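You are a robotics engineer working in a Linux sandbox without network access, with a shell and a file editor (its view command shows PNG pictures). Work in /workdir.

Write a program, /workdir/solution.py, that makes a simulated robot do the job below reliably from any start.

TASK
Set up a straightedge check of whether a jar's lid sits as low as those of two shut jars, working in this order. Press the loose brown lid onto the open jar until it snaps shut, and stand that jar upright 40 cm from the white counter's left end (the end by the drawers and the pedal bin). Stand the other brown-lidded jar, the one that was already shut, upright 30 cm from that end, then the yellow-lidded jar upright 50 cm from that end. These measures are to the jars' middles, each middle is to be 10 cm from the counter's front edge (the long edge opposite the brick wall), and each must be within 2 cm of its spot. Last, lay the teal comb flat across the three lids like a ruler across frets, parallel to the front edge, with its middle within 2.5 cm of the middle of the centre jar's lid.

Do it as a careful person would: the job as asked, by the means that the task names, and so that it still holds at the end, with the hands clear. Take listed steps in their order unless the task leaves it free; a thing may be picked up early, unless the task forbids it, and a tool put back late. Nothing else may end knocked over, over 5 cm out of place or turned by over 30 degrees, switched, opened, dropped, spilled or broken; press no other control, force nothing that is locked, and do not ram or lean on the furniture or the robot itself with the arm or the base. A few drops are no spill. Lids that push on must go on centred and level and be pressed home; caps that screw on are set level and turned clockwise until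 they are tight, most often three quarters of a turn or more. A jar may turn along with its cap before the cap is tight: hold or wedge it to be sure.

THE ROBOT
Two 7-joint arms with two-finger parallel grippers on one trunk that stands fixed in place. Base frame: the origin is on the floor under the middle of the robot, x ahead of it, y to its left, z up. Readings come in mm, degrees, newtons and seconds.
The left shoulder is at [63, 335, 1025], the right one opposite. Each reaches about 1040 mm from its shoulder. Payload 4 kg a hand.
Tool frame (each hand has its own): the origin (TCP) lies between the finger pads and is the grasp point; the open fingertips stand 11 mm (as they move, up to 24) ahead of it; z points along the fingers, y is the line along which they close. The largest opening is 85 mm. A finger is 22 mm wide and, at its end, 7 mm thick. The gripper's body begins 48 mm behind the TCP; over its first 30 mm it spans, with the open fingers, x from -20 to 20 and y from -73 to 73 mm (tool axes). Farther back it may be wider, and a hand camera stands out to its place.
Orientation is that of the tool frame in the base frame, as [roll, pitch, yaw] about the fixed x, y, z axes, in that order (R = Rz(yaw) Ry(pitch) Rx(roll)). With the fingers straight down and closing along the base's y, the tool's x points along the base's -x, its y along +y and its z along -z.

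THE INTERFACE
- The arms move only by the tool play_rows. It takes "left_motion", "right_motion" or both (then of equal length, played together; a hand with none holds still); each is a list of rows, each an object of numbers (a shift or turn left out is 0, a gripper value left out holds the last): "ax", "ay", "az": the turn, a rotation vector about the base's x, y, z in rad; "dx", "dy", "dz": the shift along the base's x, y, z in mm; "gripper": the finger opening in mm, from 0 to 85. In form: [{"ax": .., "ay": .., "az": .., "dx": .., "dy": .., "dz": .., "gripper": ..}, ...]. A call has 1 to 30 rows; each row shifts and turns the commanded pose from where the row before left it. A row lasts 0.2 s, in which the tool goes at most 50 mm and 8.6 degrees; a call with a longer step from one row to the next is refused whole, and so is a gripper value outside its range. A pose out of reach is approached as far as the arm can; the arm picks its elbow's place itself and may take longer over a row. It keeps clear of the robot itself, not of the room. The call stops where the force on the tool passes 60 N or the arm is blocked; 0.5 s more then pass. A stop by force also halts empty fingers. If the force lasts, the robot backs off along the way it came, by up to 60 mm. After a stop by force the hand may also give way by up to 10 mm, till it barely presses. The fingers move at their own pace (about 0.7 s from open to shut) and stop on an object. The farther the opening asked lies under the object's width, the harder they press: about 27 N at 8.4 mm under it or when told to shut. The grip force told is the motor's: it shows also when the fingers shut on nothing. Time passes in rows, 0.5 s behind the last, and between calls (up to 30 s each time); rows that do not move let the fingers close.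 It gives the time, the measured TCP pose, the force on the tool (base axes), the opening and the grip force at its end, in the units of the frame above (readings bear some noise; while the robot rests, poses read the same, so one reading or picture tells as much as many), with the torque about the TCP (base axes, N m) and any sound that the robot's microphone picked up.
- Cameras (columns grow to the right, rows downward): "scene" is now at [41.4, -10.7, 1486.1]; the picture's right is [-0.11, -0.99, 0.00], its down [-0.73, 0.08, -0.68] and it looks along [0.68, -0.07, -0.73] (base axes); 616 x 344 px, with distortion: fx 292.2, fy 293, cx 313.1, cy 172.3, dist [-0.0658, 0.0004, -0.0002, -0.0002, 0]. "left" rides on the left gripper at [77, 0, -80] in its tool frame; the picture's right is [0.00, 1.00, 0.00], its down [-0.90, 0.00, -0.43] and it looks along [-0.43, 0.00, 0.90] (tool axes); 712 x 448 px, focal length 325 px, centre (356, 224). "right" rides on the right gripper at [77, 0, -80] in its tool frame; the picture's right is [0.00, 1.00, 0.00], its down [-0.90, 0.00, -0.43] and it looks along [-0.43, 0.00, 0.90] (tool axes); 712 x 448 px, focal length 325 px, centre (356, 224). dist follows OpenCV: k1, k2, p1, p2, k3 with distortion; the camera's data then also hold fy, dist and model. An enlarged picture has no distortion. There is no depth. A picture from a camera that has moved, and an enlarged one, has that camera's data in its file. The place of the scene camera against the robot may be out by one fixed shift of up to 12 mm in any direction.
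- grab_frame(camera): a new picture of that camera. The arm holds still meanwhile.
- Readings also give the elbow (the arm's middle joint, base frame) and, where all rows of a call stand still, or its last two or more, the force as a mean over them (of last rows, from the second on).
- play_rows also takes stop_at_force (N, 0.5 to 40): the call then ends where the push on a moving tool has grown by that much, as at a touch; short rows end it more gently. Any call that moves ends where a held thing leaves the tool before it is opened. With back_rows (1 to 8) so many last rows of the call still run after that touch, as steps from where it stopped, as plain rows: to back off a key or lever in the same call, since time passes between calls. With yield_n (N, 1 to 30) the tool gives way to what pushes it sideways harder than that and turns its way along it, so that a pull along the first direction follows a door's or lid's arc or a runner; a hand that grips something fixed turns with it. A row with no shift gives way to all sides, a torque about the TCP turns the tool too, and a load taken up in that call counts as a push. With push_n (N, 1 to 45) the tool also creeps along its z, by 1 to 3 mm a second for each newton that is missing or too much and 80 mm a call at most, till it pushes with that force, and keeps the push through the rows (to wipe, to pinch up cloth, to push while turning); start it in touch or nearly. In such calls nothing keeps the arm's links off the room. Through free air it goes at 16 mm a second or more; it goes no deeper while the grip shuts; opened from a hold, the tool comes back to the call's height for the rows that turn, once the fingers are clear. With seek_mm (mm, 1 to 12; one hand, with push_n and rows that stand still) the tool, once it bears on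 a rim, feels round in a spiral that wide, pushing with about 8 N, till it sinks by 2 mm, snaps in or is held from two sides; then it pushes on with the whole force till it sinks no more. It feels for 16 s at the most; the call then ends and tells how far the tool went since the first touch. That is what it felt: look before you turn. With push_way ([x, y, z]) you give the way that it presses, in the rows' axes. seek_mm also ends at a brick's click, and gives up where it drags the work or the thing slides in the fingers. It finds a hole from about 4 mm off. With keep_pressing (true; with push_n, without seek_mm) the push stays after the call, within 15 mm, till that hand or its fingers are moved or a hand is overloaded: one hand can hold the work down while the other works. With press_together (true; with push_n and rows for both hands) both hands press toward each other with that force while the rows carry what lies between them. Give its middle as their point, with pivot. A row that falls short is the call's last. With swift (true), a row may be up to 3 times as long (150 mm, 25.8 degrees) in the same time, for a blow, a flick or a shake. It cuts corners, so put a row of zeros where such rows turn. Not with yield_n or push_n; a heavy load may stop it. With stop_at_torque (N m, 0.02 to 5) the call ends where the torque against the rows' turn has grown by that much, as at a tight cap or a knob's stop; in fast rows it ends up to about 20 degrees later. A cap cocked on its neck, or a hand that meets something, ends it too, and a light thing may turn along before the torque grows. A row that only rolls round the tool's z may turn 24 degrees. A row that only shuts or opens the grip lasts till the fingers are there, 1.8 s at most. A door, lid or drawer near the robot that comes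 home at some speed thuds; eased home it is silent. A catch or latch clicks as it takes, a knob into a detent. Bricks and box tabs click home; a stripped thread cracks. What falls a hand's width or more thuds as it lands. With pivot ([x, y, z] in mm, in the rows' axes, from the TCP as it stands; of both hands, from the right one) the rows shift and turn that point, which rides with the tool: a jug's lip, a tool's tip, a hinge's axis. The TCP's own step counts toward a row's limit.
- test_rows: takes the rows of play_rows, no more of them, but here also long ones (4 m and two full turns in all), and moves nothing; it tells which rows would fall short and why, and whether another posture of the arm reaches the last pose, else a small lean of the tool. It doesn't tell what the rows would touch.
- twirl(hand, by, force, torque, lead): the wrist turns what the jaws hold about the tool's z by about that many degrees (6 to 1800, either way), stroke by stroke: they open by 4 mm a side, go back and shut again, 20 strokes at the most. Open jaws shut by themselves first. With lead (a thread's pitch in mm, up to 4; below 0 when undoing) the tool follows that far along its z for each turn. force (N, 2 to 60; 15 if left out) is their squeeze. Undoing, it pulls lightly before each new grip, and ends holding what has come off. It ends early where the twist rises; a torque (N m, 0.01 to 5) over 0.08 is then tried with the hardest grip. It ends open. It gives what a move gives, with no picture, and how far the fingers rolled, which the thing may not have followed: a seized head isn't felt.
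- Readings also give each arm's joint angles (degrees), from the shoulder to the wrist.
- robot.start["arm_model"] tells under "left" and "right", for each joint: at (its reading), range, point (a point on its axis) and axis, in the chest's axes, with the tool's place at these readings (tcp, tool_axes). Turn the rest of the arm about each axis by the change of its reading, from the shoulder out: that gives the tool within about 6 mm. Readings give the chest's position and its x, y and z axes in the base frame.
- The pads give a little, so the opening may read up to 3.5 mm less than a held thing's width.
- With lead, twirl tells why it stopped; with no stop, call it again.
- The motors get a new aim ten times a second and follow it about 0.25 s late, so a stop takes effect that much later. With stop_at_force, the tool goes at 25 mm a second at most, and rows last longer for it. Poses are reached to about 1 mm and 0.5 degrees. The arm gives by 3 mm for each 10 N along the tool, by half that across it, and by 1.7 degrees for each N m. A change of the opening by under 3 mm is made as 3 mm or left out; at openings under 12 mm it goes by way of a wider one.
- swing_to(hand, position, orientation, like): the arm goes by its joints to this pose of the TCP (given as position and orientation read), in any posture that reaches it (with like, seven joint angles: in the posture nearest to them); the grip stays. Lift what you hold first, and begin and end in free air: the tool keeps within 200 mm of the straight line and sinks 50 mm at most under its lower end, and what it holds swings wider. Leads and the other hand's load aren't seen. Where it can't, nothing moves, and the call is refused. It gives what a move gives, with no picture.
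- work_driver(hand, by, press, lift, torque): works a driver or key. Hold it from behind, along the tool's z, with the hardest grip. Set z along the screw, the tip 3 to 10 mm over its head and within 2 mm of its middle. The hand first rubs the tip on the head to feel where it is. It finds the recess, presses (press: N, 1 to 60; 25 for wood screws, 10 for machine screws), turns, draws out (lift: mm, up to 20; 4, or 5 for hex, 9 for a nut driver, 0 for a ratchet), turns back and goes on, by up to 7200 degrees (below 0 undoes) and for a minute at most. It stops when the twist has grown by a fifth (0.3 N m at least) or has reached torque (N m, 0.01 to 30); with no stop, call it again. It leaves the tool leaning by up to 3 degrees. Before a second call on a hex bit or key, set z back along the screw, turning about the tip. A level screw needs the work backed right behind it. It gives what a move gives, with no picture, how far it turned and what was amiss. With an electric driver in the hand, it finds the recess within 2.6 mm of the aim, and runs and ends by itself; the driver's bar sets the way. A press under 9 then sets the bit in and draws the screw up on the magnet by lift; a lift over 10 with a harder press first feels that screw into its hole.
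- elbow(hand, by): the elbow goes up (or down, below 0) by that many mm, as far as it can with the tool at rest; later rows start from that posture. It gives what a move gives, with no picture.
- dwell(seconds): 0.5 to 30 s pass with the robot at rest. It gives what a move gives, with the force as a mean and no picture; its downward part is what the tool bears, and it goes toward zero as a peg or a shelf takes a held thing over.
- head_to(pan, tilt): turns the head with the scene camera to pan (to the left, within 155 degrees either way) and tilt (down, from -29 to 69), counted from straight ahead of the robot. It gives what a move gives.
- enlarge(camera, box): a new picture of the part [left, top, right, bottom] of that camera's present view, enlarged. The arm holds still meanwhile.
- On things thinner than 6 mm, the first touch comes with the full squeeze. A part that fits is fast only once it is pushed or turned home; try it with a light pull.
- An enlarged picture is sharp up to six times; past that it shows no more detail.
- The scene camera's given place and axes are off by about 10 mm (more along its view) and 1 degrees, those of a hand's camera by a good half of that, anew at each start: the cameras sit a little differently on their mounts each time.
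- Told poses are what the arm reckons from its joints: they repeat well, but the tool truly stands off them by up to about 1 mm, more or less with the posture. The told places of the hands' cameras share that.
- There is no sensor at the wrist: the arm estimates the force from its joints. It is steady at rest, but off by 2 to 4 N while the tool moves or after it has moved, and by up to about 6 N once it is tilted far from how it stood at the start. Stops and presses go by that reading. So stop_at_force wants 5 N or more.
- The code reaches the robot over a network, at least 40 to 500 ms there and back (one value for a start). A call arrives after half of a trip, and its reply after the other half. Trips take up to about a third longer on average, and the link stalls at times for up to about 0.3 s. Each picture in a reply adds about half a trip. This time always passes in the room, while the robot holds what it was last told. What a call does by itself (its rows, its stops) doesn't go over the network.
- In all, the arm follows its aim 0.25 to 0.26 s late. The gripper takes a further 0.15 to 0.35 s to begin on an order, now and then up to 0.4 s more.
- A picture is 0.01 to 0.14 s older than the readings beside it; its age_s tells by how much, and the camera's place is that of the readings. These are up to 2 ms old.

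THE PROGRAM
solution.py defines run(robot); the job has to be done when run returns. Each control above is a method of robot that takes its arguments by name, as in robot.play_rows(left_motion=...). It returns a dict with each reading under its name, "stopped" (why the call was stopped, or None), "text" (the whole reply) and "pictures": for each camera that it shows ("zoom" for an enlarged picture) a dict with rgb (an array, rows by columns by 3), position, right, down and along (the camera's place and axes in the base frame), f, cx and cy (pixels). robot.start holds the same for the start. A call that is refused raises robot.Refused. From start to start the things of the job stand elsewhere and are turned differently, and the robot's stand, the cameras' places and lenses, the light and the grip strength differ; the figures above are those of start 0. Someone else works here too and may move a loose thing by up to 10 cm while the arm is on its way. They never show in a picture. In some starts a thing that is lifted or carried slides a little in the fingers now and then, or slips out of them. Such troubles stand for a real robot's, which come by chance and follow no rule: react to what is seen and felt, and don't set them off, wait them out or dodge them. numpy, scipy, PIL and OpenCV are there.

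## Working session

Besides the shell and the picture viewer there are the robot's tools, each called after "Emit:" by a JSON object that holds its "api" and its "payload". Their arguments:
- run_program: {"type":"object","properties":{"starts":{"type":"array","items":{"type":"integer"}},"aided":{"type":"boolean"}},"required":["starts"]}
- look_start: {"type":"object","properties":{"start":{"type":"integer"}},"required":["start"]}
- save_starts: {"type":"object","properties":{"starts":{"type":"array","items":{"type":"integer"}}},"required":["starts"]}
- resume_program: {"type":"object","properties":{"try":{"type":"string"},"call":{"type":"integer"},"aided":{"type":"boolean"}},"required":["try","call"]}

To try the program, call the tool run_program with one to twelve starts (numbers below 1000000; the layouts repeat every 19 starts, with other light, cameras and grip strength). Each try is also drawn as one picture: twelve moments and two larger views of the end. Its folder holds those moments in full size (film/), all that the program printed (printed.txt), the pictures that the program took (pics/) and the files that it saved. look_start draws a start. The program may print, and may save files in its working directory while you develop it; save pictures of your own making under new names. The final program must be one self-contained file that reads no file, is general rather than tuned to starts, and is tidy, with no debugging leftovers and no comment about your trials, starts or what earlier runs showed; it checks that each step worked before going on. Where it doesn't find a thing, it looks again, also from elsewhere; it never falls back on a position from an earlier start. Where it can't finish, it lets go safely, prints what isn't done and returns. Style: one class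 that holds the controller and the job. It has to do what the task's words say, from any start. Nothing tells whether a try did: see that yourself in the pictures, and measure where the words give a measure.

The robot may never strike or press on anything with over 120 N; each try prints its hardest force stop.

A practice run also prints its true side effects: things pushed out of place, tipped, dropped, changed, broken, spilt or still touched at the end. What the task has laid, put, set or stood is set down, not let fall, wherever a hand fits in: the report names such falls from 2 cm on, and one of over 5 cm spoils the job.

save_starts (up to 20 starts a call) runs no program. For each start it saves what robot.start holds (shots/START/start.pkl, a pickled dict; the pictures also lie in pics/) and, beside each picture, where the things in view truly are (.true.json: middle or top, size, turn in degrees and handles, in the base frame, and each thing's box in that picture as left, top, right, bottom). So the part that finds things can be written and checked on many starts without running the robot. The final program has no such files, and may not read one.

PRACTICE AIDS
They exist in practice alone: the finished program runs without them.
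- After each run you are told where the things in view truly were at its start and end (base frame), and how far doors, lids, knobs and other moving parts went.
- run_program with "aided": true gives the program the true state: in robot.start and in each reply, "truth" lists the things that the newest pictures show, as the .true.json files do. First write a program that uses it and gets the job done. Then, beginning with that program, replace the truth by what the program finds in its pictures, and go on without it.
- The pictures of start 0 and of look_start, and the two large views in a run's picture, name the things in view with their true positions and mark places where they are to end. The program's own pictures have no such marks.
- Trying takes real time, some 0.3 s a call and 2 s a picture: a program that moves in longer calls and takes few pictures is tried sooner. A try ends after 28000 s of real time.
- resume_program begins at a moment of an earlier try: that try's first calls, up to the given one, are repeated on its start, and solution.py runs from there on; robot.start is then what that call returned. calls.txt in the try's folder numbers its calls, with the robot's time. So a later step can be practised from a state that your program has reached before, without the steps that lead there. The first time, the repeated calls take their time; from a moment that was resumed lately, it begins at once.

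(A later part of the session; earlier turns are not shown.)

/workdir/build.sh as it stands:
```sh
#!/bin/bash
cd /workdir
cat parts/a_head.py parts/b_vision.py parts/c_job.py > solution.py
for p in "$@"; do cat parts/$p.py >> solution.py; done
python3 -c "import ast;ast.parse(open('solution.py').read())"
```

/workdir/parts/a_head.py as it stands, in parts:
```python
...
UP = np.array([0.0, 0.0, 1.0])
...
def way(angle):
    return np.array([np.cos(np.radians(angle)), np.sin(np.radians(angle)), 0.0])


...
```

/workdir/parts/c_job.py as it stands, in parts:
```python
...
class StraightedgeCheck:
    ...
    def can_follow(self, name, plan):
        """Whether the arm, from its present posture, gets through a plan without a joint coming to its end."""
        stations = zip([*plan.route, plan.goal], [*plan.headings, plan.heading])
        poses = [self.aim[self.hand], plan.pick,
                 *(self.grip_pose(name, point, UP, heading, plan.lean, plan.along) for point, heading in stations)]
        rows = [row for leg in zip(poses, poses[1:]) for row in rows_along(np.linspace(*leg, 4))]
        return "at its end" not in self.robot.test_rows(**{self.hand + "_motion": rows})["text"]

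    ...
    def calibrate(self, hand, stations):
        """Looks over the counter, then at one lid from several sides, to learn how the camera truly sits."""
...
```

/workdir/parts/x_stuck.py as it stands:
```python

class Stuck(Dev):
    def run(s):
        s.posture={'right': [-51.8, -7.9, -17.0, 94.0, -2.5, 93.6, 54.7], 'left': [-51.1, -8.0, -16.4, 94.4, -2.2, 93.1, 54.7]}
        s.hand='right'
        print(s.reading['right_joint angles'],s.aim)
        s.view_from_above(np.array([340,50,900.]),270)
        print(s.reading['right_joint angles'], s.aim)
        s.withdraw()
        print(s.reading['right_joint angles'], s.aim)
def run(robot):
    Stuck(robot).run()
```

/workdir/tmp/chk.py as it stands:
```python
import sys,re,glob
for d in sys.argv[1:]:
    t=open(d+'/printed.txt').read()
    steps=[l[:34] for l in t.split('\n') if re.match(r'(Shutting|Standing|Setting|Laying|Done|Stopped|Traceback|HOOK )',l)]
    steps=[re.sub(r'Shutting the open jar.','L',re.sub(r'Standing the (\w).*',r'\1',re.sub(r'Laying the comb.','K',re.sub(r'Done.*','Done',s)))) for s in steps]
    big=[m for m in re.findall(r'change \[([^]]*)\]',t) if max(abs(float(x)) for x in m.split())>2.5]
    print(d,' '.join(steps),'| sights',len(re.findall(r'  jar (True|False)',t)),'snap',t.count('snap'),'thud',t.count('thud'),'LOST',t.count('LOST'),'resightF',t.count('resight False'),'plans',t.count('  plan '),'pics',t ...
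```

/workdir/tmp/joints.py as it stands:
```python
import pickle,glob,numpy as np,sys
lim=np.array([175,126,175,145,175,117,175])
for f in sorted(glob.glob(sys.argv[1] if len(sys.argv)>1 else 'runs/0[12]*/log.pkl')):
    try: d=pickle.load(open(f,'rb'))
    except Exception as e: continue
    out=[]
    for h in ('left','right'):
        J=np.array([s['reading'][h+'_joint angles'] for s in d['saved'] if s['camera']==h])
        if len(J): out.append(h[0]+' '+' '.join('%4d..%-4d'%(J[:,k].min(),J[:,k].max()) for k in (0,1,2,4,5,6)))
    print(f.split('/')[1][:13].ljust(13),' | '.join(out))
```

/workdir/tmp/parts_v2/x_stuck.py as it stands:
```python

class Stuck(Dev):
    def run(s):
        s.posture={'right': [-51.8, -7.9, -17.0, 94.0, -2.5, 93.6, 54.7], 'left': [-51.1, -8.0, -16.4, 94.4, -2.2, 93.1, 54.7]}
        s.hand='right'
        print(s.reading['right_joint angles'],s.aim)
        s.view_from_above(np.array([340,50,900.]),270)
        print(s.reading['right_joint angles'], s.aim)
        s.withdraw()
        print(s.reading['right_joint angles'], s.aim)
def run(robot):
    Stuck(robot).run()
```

Emit:
{"api": "run_program", "payload": {"starts": [131,5,15,17,18,35]}}

```text
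start 131: the program ran to its end; ended at 308 s after 175 calls; force stops 0; side effects: none; picture: runs/025_start131/film.png
truly, at the start (base frame, mm): body butter jar middle [368.0, 85.0, 925.0], turned -45.0 degrees; counter front strip top [523.0, -57.0, 900.0], turned -45.0 degrees; body butter jar middle [594.0, -226.0, 925.0], turned -45.0 degrees; clay mask jar middle [679.0, -127.0, 925.0], turned -45.0 degrees; comb middle [547.0, 24.0, 902.0], turned -45.0 degrees; lid middle [297.0, 156.0, 905.0], turned -45.0 degrees; kitchen scale tare button middle [455.0, 243.0, 919.0], slid to -0.0 (shut 0.0, open 2.0); lid middle [594.0, -226.0, 948.0], turned -45.0 degrees; kitchen scale middle [477.0, 343.0, 909.0], turned -45.0 degrees; lid middle [679.0, -127.0, 948.0], turned -45.0 degrees; hand mirror middle [601.0, 241.0, 906.0], turned 48.0 degrees
truly, at the end (base frame, mm): body butter jar middle [493.0, -74.0, 925.0], turned -45.0 degrees; body butter jar middle [421.0, -2.0, 925.0], turned -45.0 degrees; clay mask jar middle [563.0, -143.0, 925.0], turned -45.0 degrees; comb middle [493.0, -72.0, 955.0], turned -45.0 degrees; lid middle [493.0, -74.0, 948.0], turned -45.0 degrees; kitchen scale middle [477.0, 343.0, 909.0], turned -45.0 degrees; spray bottle trigger middle [603.0, 541.0, 1125.0], turned to -0.0 degrees (shut 0.0, open 20.0); kitchen scale tare button middle [455.0, 243.0, 919.0], slid to -0.0 (shut 0.0, open 2.0); spray bottle middle [633.0, 520.0, 1035.0], turned -35.0 degrees
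truly, parts that move: kitchen scale tare button slides from 0 (shut) to 2 (open) mm: -0 at the start, -0 to -0 on the way, -0 at the end; spray bottle trigger turns from 0 (shut) to 20 (open) degrees: -0 at the start, -0 to -0 on the way, -0 at the end; outlet switch turns from -12 (shut) to 12 (open) degrees: -12 at the start, -12 to -12 on the way, -12 at the end

start 5: the program ran to its end; ended at 275 s after 161 calls; force stops 0; side effects: none; picture: runs/025_start5/film.png
truly, at the start (base frame, mm): body butter jar middle [403.0, 120.0, 925.0], turned -45.0 degrees; counter front strip top [559.0, -21.0, 900.0], turned -45.0 degrees; body butter jar middle [629.0, -191.0, 925.0], turned -45.0 degrees; clay mask jar middle [714.0, -92.0, 925.0], turned -45.0 degrees; comb middle [616.0, 52.0, 902.0], turned -45.0 degrees; lid middle [332.0, 191.0, 905.0], turned -45.0 degrees; kitchen scale tare button middle [491.0, 279.0, 919.0], slid to -0.0 (shut 0.0, open 2.0); kitchen scale middle [513.0, 378.0, 909.0], turned -45.0 degrees; lid middle [629.0, -191.0, 948.0], turned -45.0 degrees; hand mirror middle [637.0, 276.0, 906.0], turned 48.0 degrees; spray bottle trigger middle [638.0, 576.0, 1125.0], turned to -0.0 degrees (shut 0.0, open 20.0); lid middle [714.0, -92.0, 948.0], turned -45.0 degrees
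truly, at the end (base frame, mm): body butter jar middle [529.0, -37.0, 925.0], turned -45.0 degrees; body butter jar middle [457.0, 33.0, 925.0], turned -45.0 degrees; clay mask jar middle [600.0, -108.0, 925.0], turned -45.0 degrees; comb middle [530.0, -39.0, 955.0], turned -44.0 degrees; lid middle [529.0, -37.0, 948.0], turned -45.0 degrees; kitchen scale middle [513.0, 378.0, 909.0], turned -45.0 degrees; kitchen scale tare button middle [491.0, 279.0, 919.0], slid to -0.0 (shut 0.0, open 2.0); spray bottle trigger middle [638.0, 576.0, 1125.0], turned to -0.0 degrees (shut 0.0, open 20.0); spray bottle middle [668.0, 555.0, 1035.0], turned -35.0 degrees
truly, parts that move: kitchen scale tare button slides from 0 (shut) to 2 (open) mm: -0 at the start, -0 to -0 on the way, -0 at the end; spray bottle trigger turns from 0 (shut) to 20 (open) degrees: -0 at the start, -0 to -0 on the way, -0 at the end; outlet switch turns from -12 (shut) to 12 (open) degrees: -12 at the start, -12 to -12 on the way, -12 at the end; second drawer slides from 0 (shut) to 485 (open) mm: 0 at the start, 0 to 0 on the way, 0 at the end

start 15: the program ran to its end; ended at 211 s after 156 calls; force stops 0; side effects: none; picture: runs/025_start15/film.png
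truly, at the start (base frame, mm): body butter jar middle [474.0, 49.0, 925.0], turned -45.0 degrees; counter front strip top [629.0, -92.0, 900.0], turned -45.0 degrees; body butter jar middle [700.0, -262.0, 925.0], turned -45.0 degrees; clay mask jar middle [785.0, -163.0, 925.0], turned -45.0 degrees; comb middle [680.0, -9.0, 902.0], turned -45.0 degrees; lid middle [403.0, 120.0, 905.0], turned -45.0 degrees; lid middle [700.0, -262.0, 948.0], turned -45.0 degrees; kitchen scale tare button middle [561.0, 208.0, 919.0], slid to -0.0 (shut 0.0, open 2.0); kitchen scale middle [583.0, 308.0, 909.0], turned -45.0 degrees; lid middle [785.0, -163.0, 948.0], turned -45.0 degrees
truly, at the end (base frame, mm): body butter jar middle [598.0, -106.0, 925.0], turned -45.0 degrees; body butter jar middle [529.0, -36.0, 925.0], turned -45.0 degrees; clay mask jar middle [671.0, -177.0, 925.0], turned -45.0 degrees; comb middle [599.0, -107.0, 955.0], turned -45.0 degrees; lid middle [598.0, -106.0, 948.0], turned -45.0 degrees; kitchen scale middle [583.0, 308.0, 909.0], turned -45.0 degrees; spray bottle trigger middle [709.0, 505.0, 1125.0], turned to -0.0 degrees (shut 0.0, open 20.0)
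truly, parts that move: kitchen scale tare button slides from 0 (shut) to 2 (open) mm: -0 at the start, -0 to -0 on the way, -0 at the end; spray bottle trigger turns from 0 (shut) to 20 (open) degrees: -0 at the start, -0 to -0 on the way, -0 at the end; outlet switch turns from -12 (shut) to 12 (open) degrees: -12 at the start, -12 to -12 on the way, -12 at the end; second drawer slides from 0 (shut) to 485 (open) mm: 0 at the start, 0 to 0 on the way, 0 at the end

start 17: the program ran to its end; ended at 251 s after 175 calls; force stops 0; side effects: none; picture: runs/025_start17/film.png
truly, at the start (base frame, mm): body butter jar middle [368.0, 85.0, 925.0], turned -45.0 degrees; counter front strip top [523.0, -56.0, 900.0], turned -45.0 degrees; body butter jar middle [594.0, -226.0, 925.0], turned -45.0 degrees; clay mask jar middle [679.0, -127.0, 925.0], turned -45.0 degrees; comb middle [547.0, 24.0, 902.0], turned -45.0 degrees; lid middle [297.0, 156.0, 905.0], turned -45.0 degrees; kitchen scale tare button middle [455.0, 243.0, 919.0], slid to -0.0 (shut 0.0, open 2.0); kitchen scale middle [477.0, 343.0, 909.0], turned -45.0 degrees; lid middle [594.0, -226.0, 948.0], turned -45.0 degrees; hand mirror middle [601.0, 241.0, 906.0], turned 48.0 degrees; lid middle [679.0, -127.0, 948.0], turned -45.0 degrees; spray bottle trigger middle [603.0, 541.0, 1125.0], turned to -0.0 degrees (shut 0.0, open 20.0); spray bottle middle [633.0, 520.0, 1035.0], turned -35.0 degrees; sponge middle [746.0, 407.0, 916.0]
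truly, at the end (base frame, mm): body butter jar middle [495.0, -71.0, 925.0], turned -45.0 degrees; body butter jar middle [424.0, -2.0, 925.0], turned -44.0 degrees; clay mask jar middle [566.0, -143.0, 925.0], turned -45.0 degrees; comb middle [495.0, -71.0, 955.0], turned -45.0 degrees; lid middle [495.0, -71.0, 948.0], turned -45.0 degrees; kitchen scale middle [477.0, 343.0, 909.0], turned -45.0 degrees; spray bottle trigger middle [603.0, 541.0, 1125.0], turned to -0.0 degrees (shut 0.0, open 20.0); kitchen scale tare button middle [455.0, 243.0, 919.0], slid to -0.0 (shut 0.0, open 2.0); spray bottle middle [633.0, 520.0, 1035.0], turned -35.0 degrees
truly, parts that move: kitchen scale tare button slides from 0 (shut) to 2 (open) mm: -0 at the start, -0 to -0 on the way, -0 at the end; spray bottle trigger turns from 0 (shut) to 20 (open) degrees: -0 at the start, -0 to -0 on the way, -0 at the end; outlet switch turns from -12 (shut) to 12 (open) degrees: -12 at the start, -12 to -12 on the way, -12 at the end

start 18: the program ran to its end; ended at 291 s after 173 calls; force stops 0; side effects: none; picture: runs/025_start18/film.png
truly, at the start (base frame, mm): body butter jar middle [368.0, 85.0, 925.0], turned -45.0 degrees; counter front strip top [523.0, -57.0, 900.0], turned -45.0 degrees; body butter jar middle [594.0, -226.0, 925.0], turned -45.0 degrees; clay mask jar middle [679.0, -127.0, 925.0], turned -45.0 degrees; comb middle [563.0, 17.0, 902.0], turned -45.0 degrees; lid middle [297.0, 156.0, 905.0], turned -45.0 degrees; kitchen scale tare button middle [455.0, 243.0, 919.0], slid to -0.0 (shut 0.0, open 2.0); lid middle [594.0, -226.0, 948.0], turned -45.0 degrees; kitchen scale middle [477.0, 343.0, 909.0], turned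 -45.0 degrees; hand mirror middle [601.0, 241.0, 906.0], turned 48.0 degrees; lid middle [679.0, -127.0, 948.0], turned -45.0 degrees; spray bottle trigger middle [603.0, 541.0, 1125.0], turned to -0.0 degrees (shut 0.0, open 20.0); spray bottle middle [633.0, 520.0, 1035.0], turned -35.0 degrees; sponge middle [746.0, 407.0, 916.0]
truly, at the end (base frame, mm): body butter jar middle [495.0, -68.0, 925.0], turned -45.0 degrees; body butter jar middle [424.0, -2.0, 925.0], turned -45.0 degrees; clay mask jar middle [566.0, -142.0, 925.0], turned -45.0 degrees; comb middle [497.0, -68.0, 955.0], turned -45.0 degrees; lid middle [495.0, -68.0, 948.0], turned -45.0 degrees; kitchen scale middle [477.0, 343.0, 909.0], turned -45.0 degrees; spray bottle trigger middle [603.0, 541.0, 1125.0], turned to -0.0 degrees (shut 0.0, open 20.0); kitchen scale tare button middle [455.0, 243.0, 919.0], slid to -0.0 (shut 0.0, open 2.0); spray bottle middle [633.0, 520.0, 1035.0], turned -35.0 degrees
truly, parts that move: kitchen scale tare button slides from 0 (shut) to 2 (open) mm: -0 at the start, -0 to -0 on the way, -0 at the end; spray bottle trigger turns from 0 (shut) to 20 (open) degrees: -0 at the start, -0 to -0 on the way, -0 at the end; outlet switch turns from -12 (shut) to 12 (open) degrees: -12 at the start, -12 to -12 on the way, -12 at the end

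start 35: the program ran to its end; ended at 256 s after 161 calls; force stops 0; side effects: none; picture: runs/025_start35/film.png
truly, at the start (base frame, mm): body butter jar middle [424.0, 116.0, 925.0], turned 54.0 degrees; counter front strip top [559.0, -21.0, 900.0], turned -45.0 degrees; body butter jar middle [629.0, -191.0, 925.0], turned -45.0 degrees; clay mask jar middle [714.0, -92.0, 925.0], turned -45.0 degrees; comb middle [601.0, 50.0, 902.0], turned -45.0 degrees; lid middle [332.0, 191.0, 905.0], turned -45.0 degrees; lid middle [629.0, -191.0, 948.0], turned -45.0 degrees; kitchen scale tare button middle [491.0, 279.0, 919.0], slid to -0.0 (shut 0.0, open 2.0); lid middle [714.0, -92.0, 948.0], turned -45.0 degrees; kitchen scale middle [513.0, 379.0, 909.0], turned -45.0 degrees
truly, at the end (base frame, mm): body butter jar middle [530.0, -35.0, 925.0], turned 54.0 degrees; body butter jar middle [460.0, 34.0, 925.0], turned -45.0 degrees; clay mask jar middle [601.0, -108.0, 925.0], turned -45.0 degrees; comb middle [531.0, -37.0, 955.0], turned -45.0 degrees; lid middle [530.0, -35.0, 948.0], turned -45.0 degrees; kitchen scale middle [513.0, 379.0, 909.0], turned -45.0 degrees; kitchen scale tare button middle [491.0, 279.0, 919.0], slid to -0.0 (shut 0.0, open 2.0); spray bottle trigger middle [638.0, 576.0, 1125.0], turned to -0.0 degrees (shut 0.0, open 20.0); spray bottle middle [668.0, 555.0, 1035.0], turned -35.0 degrees
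truly, parts that move: kitchen scale tare button slides from 0 (shut) to 2 (open) mm: -0 at the start, -0 to -0 on the way, -0 at the end; spray bottle trigger turns from 0 (shut) to 20 (open) degrees: -0 at the start, -0 to -0 on the way, -0 at the end; outlet switch turns from -12 (shut) to 12 (open) degrees: -12 at the start, -12 to -12 on the way, -12 at the end; second drawer slides from 0 (shut) to 485 (open) mm: 0 at the start, 0 to 0 on the way, 0 at the end
```

```bash
cd /workdir && python3 tmp/chk.py runs/025_*; for d in runs/025_*; do echo $d; grep -E "^(PARK|FOLLOW)|out of reach" $d/printed.txt | cut -c1-200; done; python3 tmp/joints.py 'runs/025*/log.pkl'
```

```text
runs/025_start131 L c b y K Done | sights 1 snap 1 thud 0 LOST 0 resightF 0 plans 5 pics 54 reach 0 None 0 slides []
runs/025_start15 L c b y K Done | sights 1 snap 1 thud 0 LOST 0 resightF 1 plans 6 pics 45 reach 0 None 0 slides []
runs/025_start17 L c b b y K Done | sights 1 snap 1 thud 0 LOST 0 resightF 0 plans 6 pics 52 reach 0 None 0 slides []
runs/025_start18 L c b y K Done | sights 1 snap 1 thud 0 LOST 1 resightF 0 plans 6 pics 51 reach 0 None 0 slides []
runs/025_start35 L c b y K Done | sights 1 snap 1 thud 0 LOST 0 resightF 0 plans 5 pics 48 reach 0 None 0 slides []
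runs/025_start5 L c b y K Done | sights 1 snap 1 thud 0 LOST 0 resightF 0 plans 5 pics 48 reach 0 None 0 slides []
runs/025_start131
PARK right [26, 35, 27, 64, -15, 84, -69] -> [10, -11, 32, 96, 6, 93, 42] 5s travel 1307 
PARK left [142, -28, 72, 118, 32, 64, -21] -> [-1, -10, 24, 95, 4, 93, 45] 7s travel 1313 
PARK left [70, 16, 45, 100, -12, 69, 94] -> [-1, -10, 24, 95, 4, 94, 45] 19s travel 1307 
FOLLOW lid right True [55, 34, -17, 68, 10, 79, 19]
FOLLOW centre jar right True [48, 32, -10, 71, 6, 77, -13]
FOLLOW brown jar right True [12, 34, 2, 67, -2, 79, -10]
FOLLOW yellow jar right True [21, 49, 6, 39, -3, 89, -17]
PARK right [20, 13, 0, 92, 0, 53, 1] -> [-3, -9, 22, 95, 4, 93, 45] 4s travel 1307 
FOLLOW comb left True [30, 39, -4, 58, 2, 84, 12]
runs/025_start15
PARK right [11, 49, 18, 35, -13, 97, -75] -> [-3, -10, 22, 95, 3, 94, 45] 5s travel 1307 
FOLLOW lid left True [77, 23, 64, 98, -21, 73, 22]
PARK left [84, 13, 62, 100, -19, 54, 19] -> [-3, -10, 22, 96, 4, 93, 45] 8s travel 1307 
FOLLOW centre jar right True [36, 37, -11, 62, 7, 81, -16]
FOLLOW brown jar right True [5, 47, -2, 43, 1, 86, -6]
FOLLOW yellow jar right True [16, 51, 3, 38, 2, 71, -14]
PARK right [12, 25, -3, 75, 1, 58, 0] -> [-15, -9, 14, 95, 1, 93, 49] 3s travel 1307 
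FOLLOW comb left True [26, 51, -2, 35, -2, 82, 17]
FOLLOW comb left True [-14, 24, -44, 114, -22, 2, 45]
runs/025_start17
PARK right [52, 35, -23, 68, 13, 80, -89] -> [-50, -8, -15, 94, -2, 93, 55] 8s travel 1307 
PARK left [52, 13, 19, 100, -5, 68, 87] -> [-50, -8, -16, 94, -2, 93, 54] 14s travel 1307 
FOLLOW lid right True [38, 44, -57, 67, 36, 86, 2]
FOLLOW centre jar right True [29, 39, -47, 71, 27, 82, -29]
FOLLOW brown jar right True [-8, 39, -38, 66, 23, 83, -27]
FOLLOW brown jar right True [9, 43, -36, 57, 24, 86, -38]
FOLLOW yellow jar right True [10, 51, -30, 39, 25, 90, -28]
PARK right [-11, 17, -42, 92, 18, 54, -14] -> [-51, -8, -16, 95, -2, 93, 55] 3s travel 1307 
FOLLOW comb left True [10, 38, -41, 70, 24, 73, -4]
runs/025_start18
PARK right [20, 35, 14, 61, -8, 85, -74] -> [12, -11, 33, 95, 6, 94, 41] 5s travel 1307 
PARK left [160, -31, 102, 100, 31, 75, 51] -> [-36, -8, -4, 95, 0, 93, 52] 9s travel 1313 
PARK left [4, 19, -41, 97, 13, 69, 68] -> [-35, -8, -3, 94, 0, 94, 52] 12s travel 1307 
FOLLOW lid right True [55, 34, -16, 67, 9, 79, 20]
FOLLOW centre jar right True [48, 32, -9, 72, 5, 77, -12]
FOLLOW brown jar right True [12, 34, 4, 67, -2, 79, -9]
FOLLOW yellow jar right True [21, 49, 7, 39, -4, 88, -16]
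FOLLOW yellow jar right True [21, 48, 6, 40, -4, 88, -16]
PARK right [20, 13, 1, 92, -1, 52, 2] -> [-3, -10, 23, 96, 4, 93, 46] 4s travel 1307 
FOLLOW comb left True [20, 44, -28, 52, 19, 87, 3]
runs/025_start35
PARK right [8, 41, -16, 50, 10, 90, -85] -> [-26, -8, 4, 94, 0, 94, 50] 5s travel 1307 
PARK left [133, -27, 72, 119, 30, 63, -19] -> [-6, -9, 20, 95, 3, 93, 46] 7s travel 1313 
PARK left [13, 15, -18, 98, 5, 68, 76] -> [-17, -9, 11, 95, 2, 93, 48] 10s travel 1307 
FOLLOW lid right True [46, 46, -41, 54, 28, 89, 12]
FOLLOW centre jar right True [38, 43, -30, 55, 20, 86, -17]
FOLLOW brown jar right True [5, 42, -20, 54, 13, 86, -21]
FOLLOW yellow jar right True [17, 51, -15, 37, 17, 82, -27]
PARK right [5, 21, -25, 83, 13, 56, -10] -> [-31, -8, 0, 95, 0, 93, 51] 4s travel 1307 
FOLLOW comb left True [23, 45, -12, 48, 9, 88, 12]
runs/025_start5
PARK right [26, 42, 30, 53, -20, 89, -69] -> [14, -12, 35, 96, 6, 94, 41] 5s travel 1307 
PARK left [128, -22, 74, 118, 25, 60, -11] -> [-26, -8, 4, 95, 1, 93, 50] 8s travel 1313 
PARK left [-3, 18, -38, 98, 12, 69, 70] -> [-37, -8, -5, 94, -1, 93, 52] 11s travel 1307 
FOLLOW lid right True [57, 42, -12, 54, 8, 85, 23]
FOLLOW centre jar right True [50, 39, -5, 58, 3, 83, -9]
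FOLLOW brown jar right True [16, 41, 6, 55, -4, 85, -11]
FOLLOW yellow jar right True [24, 50, 8, 38, -2, 81, -19]
PARK right [23, 19, 1, 84, -1, 55, 2] -> [-3, -10, 23, 95, 4, 93, 45] 4s travel 1307 
FOLLOW comb left True [18, 50, -26, 41, 19, 92, 10]
025_start131  l   13..93    -13..44    -20..50    -20..65     22..83    -89..94   | r  -21..54      6..49    -25..27    -48..11     23..88    -69..75  
025_start15   l  -13..84     -7..51    -46..64    -30..54    -13..82    -81..95   | r  -24..36     15..54    -30..17    -21..14     21..97    -74..75  
025_start17   l  -92..64    -32..46    -99..19    -32..47     14..82    -85..87   | r  -11..51     11..52    -75..-22    12..39     17..90    -89..54  
025_start18   l  -14..115   -14..47    -51..68    -16..57     17..87    -97..81   | r  -32..55      6..49    -39..14    -37..14     22..88    -74..71  
025_start35   l   12..82    -13..47    -18..47    -17..65     22..88    -89..88   | r  -43..46     15..53    -64..-14    10..38     19..95    -85..61  
025_start5    l   -6..67     -9..51    -38..36    -12..62     20..92    -89..85   | r  -18..57     13..51    -27..30    -37..10     22..89    -68..75  
```

```bash
cd /workdir && sed -n '/^Laying the comb/,$p' runs/025_start15/printed.txt | grep -v '^ *$' | cut -c1-170 | head -60; echo ------; awk '/^Standing the brown/{c++} c==1' runs/025_start17/printed.txt | cut -c1-190 | tail -22; echo -----; grep -B8 -A8 LOST runs/025_start18/printed.txt | cut -c1-190
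```

```text
Laying the comb.
  plan comb ('left', 12, -45, -45, 0, [[679.0, -10.0, 970.0], [597.0, -105.0, 970.0]])
   t=170.9 r [278.4, -459.5, 1149.7, 20.1, 0.6, 0.5] Fz=0.5 w=85.1 g=0.1    
PARK right [12, 25, -3, 75, 1, 58, 0] -> [-15, -9, 14, 95, 1, 93, 49] 3s travel 1307 
   t=174.4 l [675.6, -7.2, 1005.7, -44.7, 11.8, 0.1] Fz=1.0 w=53.2 g=0.0    
FOLLOW comb left True [26, 51, -2, 35, -2, 82, 17]
   PIC 36 left ['next_step', 'put', 'take']
  seen: comb [678.  -8. 904.] | centre [ 597. -105.  953.]
   t=175.6 l [675.6, -5.9, 1005.2, -44.7, 12.0, 0.1] Fz=1.0 w=53.2 g=0.0    
   t=179.9 l [675.3, -5.9, 926.2, -44.7, 12.0, 0.0] Fz=1.4 w=53.2 g=0.1 {'stop_at_force': 6} stopped in row 18 (left hand): the force on the tool changed by as much as wa
   t=180.7 l [675.5, -5.9, 927.0, -44.7, 12.0, 0.1] Fz=0.4 w=53.2 g=0.1    
   PIC 37 left ['put', 'take', 'lower_around']
  resight False  [677.7  -8.4 903.6] sl 0.0 
   t=182.3 l [674.9, -5.6, 1004.1, -44.7, 12.0, 0.1] Fz=-0.9 w=53.2 g=0.1    
   t=183.7 l [656.0, 4.1, 1065.0, -28.9, 22.0, 0.0] Fz=0.5 w=85.1 g=0.0    
   PIC 38 left ['take', 'find', 'view_from_above']
  seen: comb [585.  21. 904.] | centre [ 597. -105.  953.] | yellow [ 671. -177.  953.]
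  plan comb ('left', 48, -44, -45, -25, [[585.0, 21.0, 970.0], [597.0, -105.0, 970.0]])
   t=186.1 l [559.0, 47.3, 1004.8, -44.5, 48.1, 0.1] Fz=2.8 w=53.2 g=0.1    
FOLLOW comb left True [-14, 24, -44, 114, -22, 2, 45]
   PIC 39 left ['next_step', 'put', 'take']
  seen: centre [ 597. -105.  953.]
  resight True  [584.6  21.8 903.6] sl 0.0 
   t=187.3 l [558.2, 48.1, 1004.9, -44.4, 48.1, -0.1] Fz=2.9 w=53.2 g=0.1    
   t=191.7 l [558.4, 48.0, 921.4, -44.9, 48.0, -0.1] Fz=3.5 w=53.2 g=0.1 {'stop_at_force': 6} stopped in row 18 (left hand): the force on the tool changed by as much as w
   t=192.5 l [558.5, 47.9, 921.4, -44.9, 48.0, -0.2] Fz=2.7 w=53.2 g=0.7    
   PIC 40 left ['put', 'take', 'lower_around']
  resight True  [584.2  21.3 903.6] sl 0.0 
   t=193.8 l [557.7, 47.2, 922.9, -45.0, 48.1, -0.2] Fz=4.9 w=40.0 g=26.8    
   t=194.8 l [558.7, 47.6, 940.0, -44.9, 48.0, -0.2] Fz=-0.4 w=40.0 g=26.8    
   PIC 41 left ['take', 'check_held', 'check_held']
  held:  [585.1  20.8 920.6] sl 0.1  change [ 0.3 -0.5  0. ]
   t=196.2 l [559.2, 48.2, 989.5, -44.9, 48.0, -0.1] Fz=0.7 w=40.0 g=27.1    
   t=198.0 l [570.8, -78.9, 988.6, -45.7, 48.3, 0.2] Fz=1.0 w=40.0 g=27.4    
   PIC 42 left ['carry', 'check_held', 'check_held']
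  held:  [ 597.3 -106.1  969.4] sl 0.3  change [ 0.2 -0.2  0. ]
   t=198.9 l [570.9, -78.9, 988.5, -45.7, 48.3, 0.1] Fz=0.9 w=40.0 g=26.9    
   t=199.7 l [571.0, -79.1, 984.9, -45.7, 48.3, 0.1] Fz=2.5 w=40.0 g=26.9 {'stop_at_force': 6}   
   t=201.9 l [571.3, -78.8, 976.0, -45.7, 48.3, 0.1] Fz=2.5 w=40.0 g=26.0 {'stop_at_force': 6} stopped in row 8 (left hand): the force on the tool changed by as much as w
   t=202.9 l [571.3, -78.8, 975.9, -45.7, 48.3, 0.1] Fz=1.8 w=52.8 g=0.0    
   t=203.9 l [571.1, -78.2, 1004.5, -45.7, 48.3, 0.1] Fz=-0.6 w=52.8 g=0.2    
   t=205.6 l [578.3, -90.0, 1065.0, -39.5, 21.9, 0.1] Fz=0.5 w=84.7 g=0.0    
   PIC 43 left ['put', 'find', 'view_from_above']
  seen: comb [ 598. -106.  957.] | centre [ 597. -105.  953.] | brown  [529. -36. 953.] | yellow [ 671. -177.  953.]
   t=206.8 l [578.5, -90.1, 1065.2, -39.5, 21.9, 0.1] Fz=1.0 w=84.7 g=0.1    
   PIC 44 left ['next_step', 'find', 'view_from_above']
  seen: comb [ 598. -106.  957.] | centre [ 597. -105.  953.] | brown  [529. -36. 953.] | yellow [ 671. -177.  953.]
Done: the lid is shut, the three jars stand in their row and the comb lies across them.
   t=211.0 l [279.7, 460.6, 1149.4, -20.0, 0.3, -0.2] Fz=-1.2 w=84.7 g=0.0    
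------
Standing the brown jar.
  plan brown jar ('right', 0, 0, 0, 0, [[593.0, -225.0, 971.0], [588.0, -52.0, 971.0], [528.0, 27.0, 971.0], [423.0, 1.0, 971.0]])
   t=158.2 r [591.8, -224.7, 1005.7, 0.0, -0.3, 0.2] Fz=-1.3 w=85.3 g=0.1    
FOLLOW brown jar right True [-8, 39, -38, 66, 23, 83, -27]
   PIC 30 right ['next_step', 'put', 'take']
  seen: brown  [ 593. -225.  953.]
   t=159.5 r [593.0, -225.3, 1005.0, -0.0, -0.2, 0.0] Fz=-1.9 w=85.3 g=0.1    
   t=162.3 r [592.8, -225.0, 949.8, -0.0, -0.2, 0.0] Fz=0.0 w=85.3 g=0.1 {'stop_at_force': 6}   
   PIC 31 right ['put', 'take', 'lower_around']
  resight True  [ 593.6 -224.6  952.6] sl 0.0 
   t=163.9 r [592.7, -225.3, 950.2, -0.0, -0.2, 0.0] Fz=0.7 w=71.5 g=44.8    
   t=164.9 r [592.1, -225.1, 968.3, -0.0, -0.2, 0.1] Fz=-1.8 w=71.5 g=44.3    
   PIC 32 right ['take', 'check_held', 'check_held']
  held:  [ 593.1 -224.   970.6] sl 0.1  change [ 0.1  1.1 -0.1]
   t=165.9 r [592.2, -225.2, 967.6, -0.0, -0.2, 0.0] Fz=-1.8 w=71.5 g=44.3    
   t=168.1 r [586.8, -89.8, 972.4, -0.1, -0.0, -0.3] Fz=-1.4 w=58.5 g=0.0  stopped in row 7 (right hand): the held thing left the tool; the commanded pose is now the  
The hold was lost.
   t=169.1 r [587.0, -90.0, 972.2, -0.1, -0.0, -0.3] Fz=-1.4 w=85.3 g=0.1    
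   t=170.2 r [587.0, -90.1, 1004.9, -0.1, 0.1, -0.3] Fz=-1.0 w=85.3 g=0.1    
   t=172.0 r [565.0, -99.3, 1065.1, 25.3, 22.1, -0.5] Fz=-1.1 w=85.3 g=0.1    
   PIC 33 right ['put', 'find', 'view_from_above']
  seen: yellow [ 677. -126.  953.] | comb [546.  24. 904.] | brown  [587. -95. 953.]
-----
   PIC 37 right ['next_step', 'put', 'take']
  seen: yellow [ 680. -127.  952.]
   t=215.9 r [680.7, -127.5, 1003.8, 0.1, 4.2, 0.0] Fz=0.8 w=85.1 g=0.1    
   t=218.9 r [680.6, -127.4, 948.6, 0.1, 4.2, 0.0] Fz=2.8 w=85.1 g=0.1 {'stop_at_force': 6}   
   PIC 38 right ['put', 'take', 'lower_around']
  resight True  [ 678.8 -127.7  951.8] sl 0.0 
   t=220.8 r [680.6, -127.7, 949.2, 0.1, 4.3, 0.1] Fz=3.5 w=71.5 g=35.8    
   t=222.0 r [680.2, -127.7, 968.0, -0.0, 4.3, 0.1] Fz=3.3 w=71.3 g=3.6    
  held: LOST
The hold was lost.
   t=224.0 r [681.0, -127.8, 973.1, -0.0, 4.5, 0.1] Fz=0.9 w=85.1 g=0.1    
   t=225.2 r [680.3, -127.4, 1003.4, -0.0, 4.0, 0.1] Fz=1.7 w=85.1 g=0.1    
   t=227.0 r [655.6, -135.7, 1064.9, 18.7, 22.0, 0.1] Fz=1.6 w=85.1 g=0.0    
   PIC 39 right ['take', 'find', 'view_from_above']
  seen: yellow [ 680. -128.  952.]
  plan yellow jar ('right', 4, 0, 0, 0, [[680.0, -128.0, 970.0], [566.0, -143.0, 970.0]])
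   t=229.9 r [679.3, -128.1, 1003.6, 0.1, 4.3, 0.1] Fz=1.0 w=85.1 g=0.1    
```

```bash
cd /workdir && ls -d runs/01[67]_*; head -3 runs/017_*/calls.txt; tail -12 runs/017_*/calls.txt; cat > parts/x_wound.py <<'E'

class Wound(Dev):
    def survey(s):
        s.posture={'right': np.array([-2.4, -9.3, 22.8, 95.2, 3.6, 93.4, 45.2]), 'left': np.array([-1, -10, 24, 95, 4, 93, 45.])}
        s.hand='left'; s.yaw=-45.; s.corner=np.array([523,-57,900.])-410*way(-45)-130*way(45)
        T=lambda k,p,y=0.: SimpleNamespace(kind=k,top=np.array(p,float),normal=UP,yaw=y,exact=True)
        s.things={'centre jar':T('brown',[492,-71,953]),'brown jar':T('brown',[421,-2,953]),'yellow jar':T('yellow',[562,-143,953]),'comb':T('comb',[547,24,904],-45.)}
        plan=s.plan('comb',s.things['centre jar'].top+4*UP)
        s.can_follow('comb',plan)
        global WOUND_UP
        WOUND_UP=500
        s.calibrate_later=True
    def park(s):
        super().park()
        if s.calibrate_later and s.hand=='left':
            s.calibrate_later=False; s.calibrate('left',[(330,150),(400,100)])
def run(robot):
    Wound(robot).run()
E
sed -i "s/s.posture={'right': \(\[[^]]*\]\), 'left': \(\[[^]]*\]\)}/s.posture={'right': np.array(\1), 'left': np.array(\2)}/" parts/x_stuck.py; ./build.sh z_dev x_wound
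```

```text
runs/016_start17
runs/017_start17
1 1.3 s play_rows
2 6.1 s play_rows
3 6.9 s play_rows
134 256.4 s play_rows
135 257.6 s play_rows
136 259.2 s play_rows
137 260.4 s play_rows
138 261.2 s play_rows
139 262.0 s play_rows
140 264.4 s play_rows
141 265.5 s play_rows
142 274.9 s swing_to
143 277.9 s play_rows
144 278.1 s grab_frame
145 281.4 s play_rows
```

Emit:
{"api": "resume_program", "payload": {"try": "022_start131", "call": 144}}

```text
start 131: the program ran to its end; ended at 338 s after 40 calls; force stops 0; side effects: none; picture: runs/026_start131/film.png
truly, at the start (base frame, mm): body butter jar middle [368.0, 85.0, 925.0], turned -45.0 degrees; counter front strip top [523.0, -57.0, 900.0], turned -45.0 degrees; body butter jar middle [594.0, -226.0, 925.0], turned -45.0 degrees; clay mask jar middle [679.0, -127.0, 925.0], turned -45.0 degrees; comb middle [547.0, 24.0, 902.0], turned -45.0 degrees; lid middle [297.0, 156.0, 905.0], turned -45.0 degrees; kitchen scale tare button middle [455.0, 243.0, 919.0], slid to -0.0 (shut 0.0, open 2.0); lid middle [594.0, -226.0, 948.0], turned -45.0 degrees; kitchen scale middle [477.0, 343.0, 909.0], turned -45.0 degrees; lid middle [679.0, -127.0, 948.0], turned -45.0 degrees; hand mirror middle [601.0, 241.0, 906.0], turned 48.0 degrees
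truly, at the end (base frame, mm): body butter jar middle [492.0, -71.0, 925.0], turned -45.0 degrees; body butter jar middle [421.0, -2.0, 925.0], turned -45.0 degrees; clay mask jar middle [562.0, -143.0, 925.0], turned -45.0 degrees; comb middle [494.0, -71.0, 955.0], turned -45.0 degrees; lid middle [492.0, -71.0, 948.0], turned -45.0 degrees; kitchen scale middle [477.0, 343.0, 909.0], turned -45.0 degrees; spray bottle trigger middle [603.0, 541.0, 1125.0], turned to -0.0 degrees (shut 0.0, open 20.0); kitchen scale tare button middle [455.0, 243.0, 919.0], slid to -0.0 (shut 0.0, open 2.0); spray bottle middle [633.0, 520.0, 1035.0], turned -35.0 degrees
truly, parts that move: kitchen scale tare button slides from 0 (shut) to 2 (open) mm: -0 at the start, -0 to -0 on the way, -0 at the end; spray bottle trigger turns from 0 (shut) to 20 (open) degrees: -0 at the start, -0 to -0 on the way, -0 at the end; outlet switch turns from -12 (shut) to 12 (open) degrees: -12 at the start, -12 to -12 on the way, -12 at the end
```

```bash
cd /workdir && grep -E "^(PARK|FOLLOW|MOUNT|Done|Laying|Stopped)|out of reach" runs/026_start131/printed.txt | cut -c1-200; ./build.sh z_dev x_stuck
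```

```text
FOLLOW comb left False [175, -54, 96, 71, 57, 89, -22]
Laying the comb.
   t=270.9 l [545.7, 25.7, 1009.1, -45.0, 8.1, -0.2] Fz=0.5 w=53.1 g=0.0    ['left hand out of reach, approached as far as the arm can: row 1 (row 1: joint 1 at its end (1 is at the shoulder); short b
FOLLOW comb left False [175, -54, 96, 72, 57, 89, -22]
PARK left [175, -54, 96, 72, 57, 89, -22] -> [-1, -10, 24, 96, 4, 93, 44] 9s park 1415 
MOUNT left [ 3.5 -2.1 10.1] [ 0.52 -0.08  0.05] counter 899.8
FOLLOW comb left True [40, 39, 18, 59, -11, 84, 20]
Done: the lid is shut, the three jars stand in their row and the comb lies across them.
```

Emit:
{"api": "resume_program", "payload": {"try": "017_start17", "call": 138}}

```text
start 17: the program ran to its end; ended at 284 s after 8 calls; force stops 0; side effects: none; picture: runs/027_start17/film.png
truly, at the start (base frame, mm): body butter jar middle [368.0, 85.0, 925.0], turned -45.0 degrees; counter front strip top [523.0, -56.0, 900.0], turned -45.0 degrees; body butter jar middle [594.0, -226.0, 925.0], turned -45.0 degrees; clay mask jar middle [679.0, -127.0, 925.0], turned -45.0 degrees; comb middle [547.0, 24.0, 902.0], turned -45.0 degrees; lid middle [297.0, 156.0, 905.0], turned -45.0 degrees; kitchen scale tare button middle [455.0, 243.0, 919.0], slid to -0.0 (shut 0.0, open 2.0); kitchen scale middle [477.0, 343.0, 909.0], turned -45.0 degrees; lid middle [594.0, -226.0, 948.0], turned -45.0 degrees; hand mirror middle [601.0, 241.0, 906.0], turned 48.0 degrees; lid middle [679.0, -127.0, 948.0], turned -45.0 degrees; spray bottle trigger middle [603.0, 541.0, 1125.0], turned to -0.0 degrees (shut 0.0, open 20.0); spray bottle middle [633.0, 520.0, 1035.0], turned -35.0 degrees; sponge middle [746.0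, 407.0, 916.0]
truly, at the end (base frame, mm): body butter jar middle [368.0, 86.0, 925.0], turned -45.0 degrees; counter front strip top [523.0, -56.0, 900.0], turned -45.0 degrees; body butter jar middle [594.0, -226.0, 925.0], turned -45.0 degrees; clay mask jar middle [679.0, -127.0, 925.0], turned -45.0 degrees; comb middle [547.0, 24.0, 902.0], turned -45.0 degrees; lid middle [295.0, 50.0, 905.0], turned -91.0 degrees; kitchen scale middle [477.0, 343.0, 909.0], turned -45.0 degrees; spray bottle trigger middle [603.0, 541.0, 1125.0], turned to -0.0 degrees (shut 0.0, open 20.0); kitchen scale tare button middle [455.0, 243.0, 919.0], slid to -0.0 (shut 0.0, open 2.0); spray bottle middle [633.0, 520.0, 1035.0], turned -35.0 degrees; lid middle [594.0, -226.0, 948.0], turned -45.0 degrees
truly, parts that move: kitchen scale tare button slides from 0 (shut) to 2 (open) mm: -0 at the start, -0 to -0 on the way, -0 at the end; spray bottle trigger turns from 0 (shut) to 20 (open) degrees: -0 at the start, -0 to -0 on the way, -0 at the end; outlet switch turns from -12 (shut) to 12 (open) degrees: -12 at the start, -12 to -12 on the way, -12 at the end
[-84.2, -11.1, -149.9, 119.3, -133.1, -27.4, -16.0] {'left': array([ 2.8060e+02,  4.6110e+02,  1.1504e+03, -2.0100e+01, -0.0000e+00,
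       -1.0000e-01]), 'right': array([ 323.9,   57.8, 1002.7,  -84.8,  -16.7,   36.8])}
   t=262.0 r [324.8, 58.0, 1005.3, -84.9, -16.7, 36.9] Fz=-0.3 w=85.3 g=0.2    
   t=264.4 r [323.1, 52.9, 1018.8, -54.2, -7.3, 29.1] Fz=-0.6 w=85.3 g=0.0    ['right hand out of reach, approached as far as the arm can: row 7 (row 7: joint 3, 5 at its end (1 is at the shoulder); short by 4.0 mm and 6.0 degrees)']
   t=265.4 r [321.7, 43.9, 1021.6, -53.5, -6.5, 29.0] Fz=-0.9 w=85.3 g=0.1    ['right hand out of reach, approached as far as the arm can: row 1 (row 1: joint 3, 5 at its end (1 is at the shoulder); short by 29.0 mm and 5.0 degrees)']
   t=266.4 r [320.0, 42.5, 1064.1, -53.5, -6.5, 29.0] Fz=-2.0 w=85.3 g=0.1    ['right hand out of reach, approached as far as the arm can: row 2 (row 2: joint 3, 5 at its end (1 is at the shoulder); short by 43.0 mm and 0.0 degrees)']
PARK right [-121, -5, -175, 115, -175, -30, 66] -> [-54, -8, -19, 94, -3, 93, 56] 13s travel 1313 
   t=280.3 r [324.8, 31.2, 1065.9, 54.1, 21.7, 0.3] Fz=-0.3 w=85.3 g=0.1    
   PIC 0 right ['run', 'run', 'view_from_above']
[-64.2, -20.3, -93.3, 100.8, -32.9, 60.3, 33.4] {'left': array([ 2.8060e+02,  4.6110e+02,  1.1504e+03, -2.0100e+01, -0.0000e+00,
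       -1.0000e-01]), 'right': array([ 325.51146689,   29.86250814, 1065.7780861 ,   54.26571981,
         22.        ,    0.        ])}
   t=283.7 r [280.1, -459.4, 1149.3, 20.1, -0.2, 0.0] Fz=-1.2 w=85.3 g=0.1    
[-49.3, -7.8, -15.3, 94.3, -1.9, 93.4, 54.1] {'left': array([ 2.8060e+02,  4.6110e+02,  1.1504e+03, -2.0100e+01, -0.0000e+00,
       -1.0000e-01]), 'right': array([ 280., -460., 1150.,   20.,    0.,    0.])}
```

```bash
cd /workdir && ./build.sh && cp solution.py tmp/final_v3.py && md5sum solution.py && awk 'length>120' solution.py | wc -l && grep -n -i -E "start [0-9]|trial|debug|truth|pickle|open\(" solution.py
```

```text
bb488d4739aa74ec4c40c8653b514e8a  solution.py
0
```

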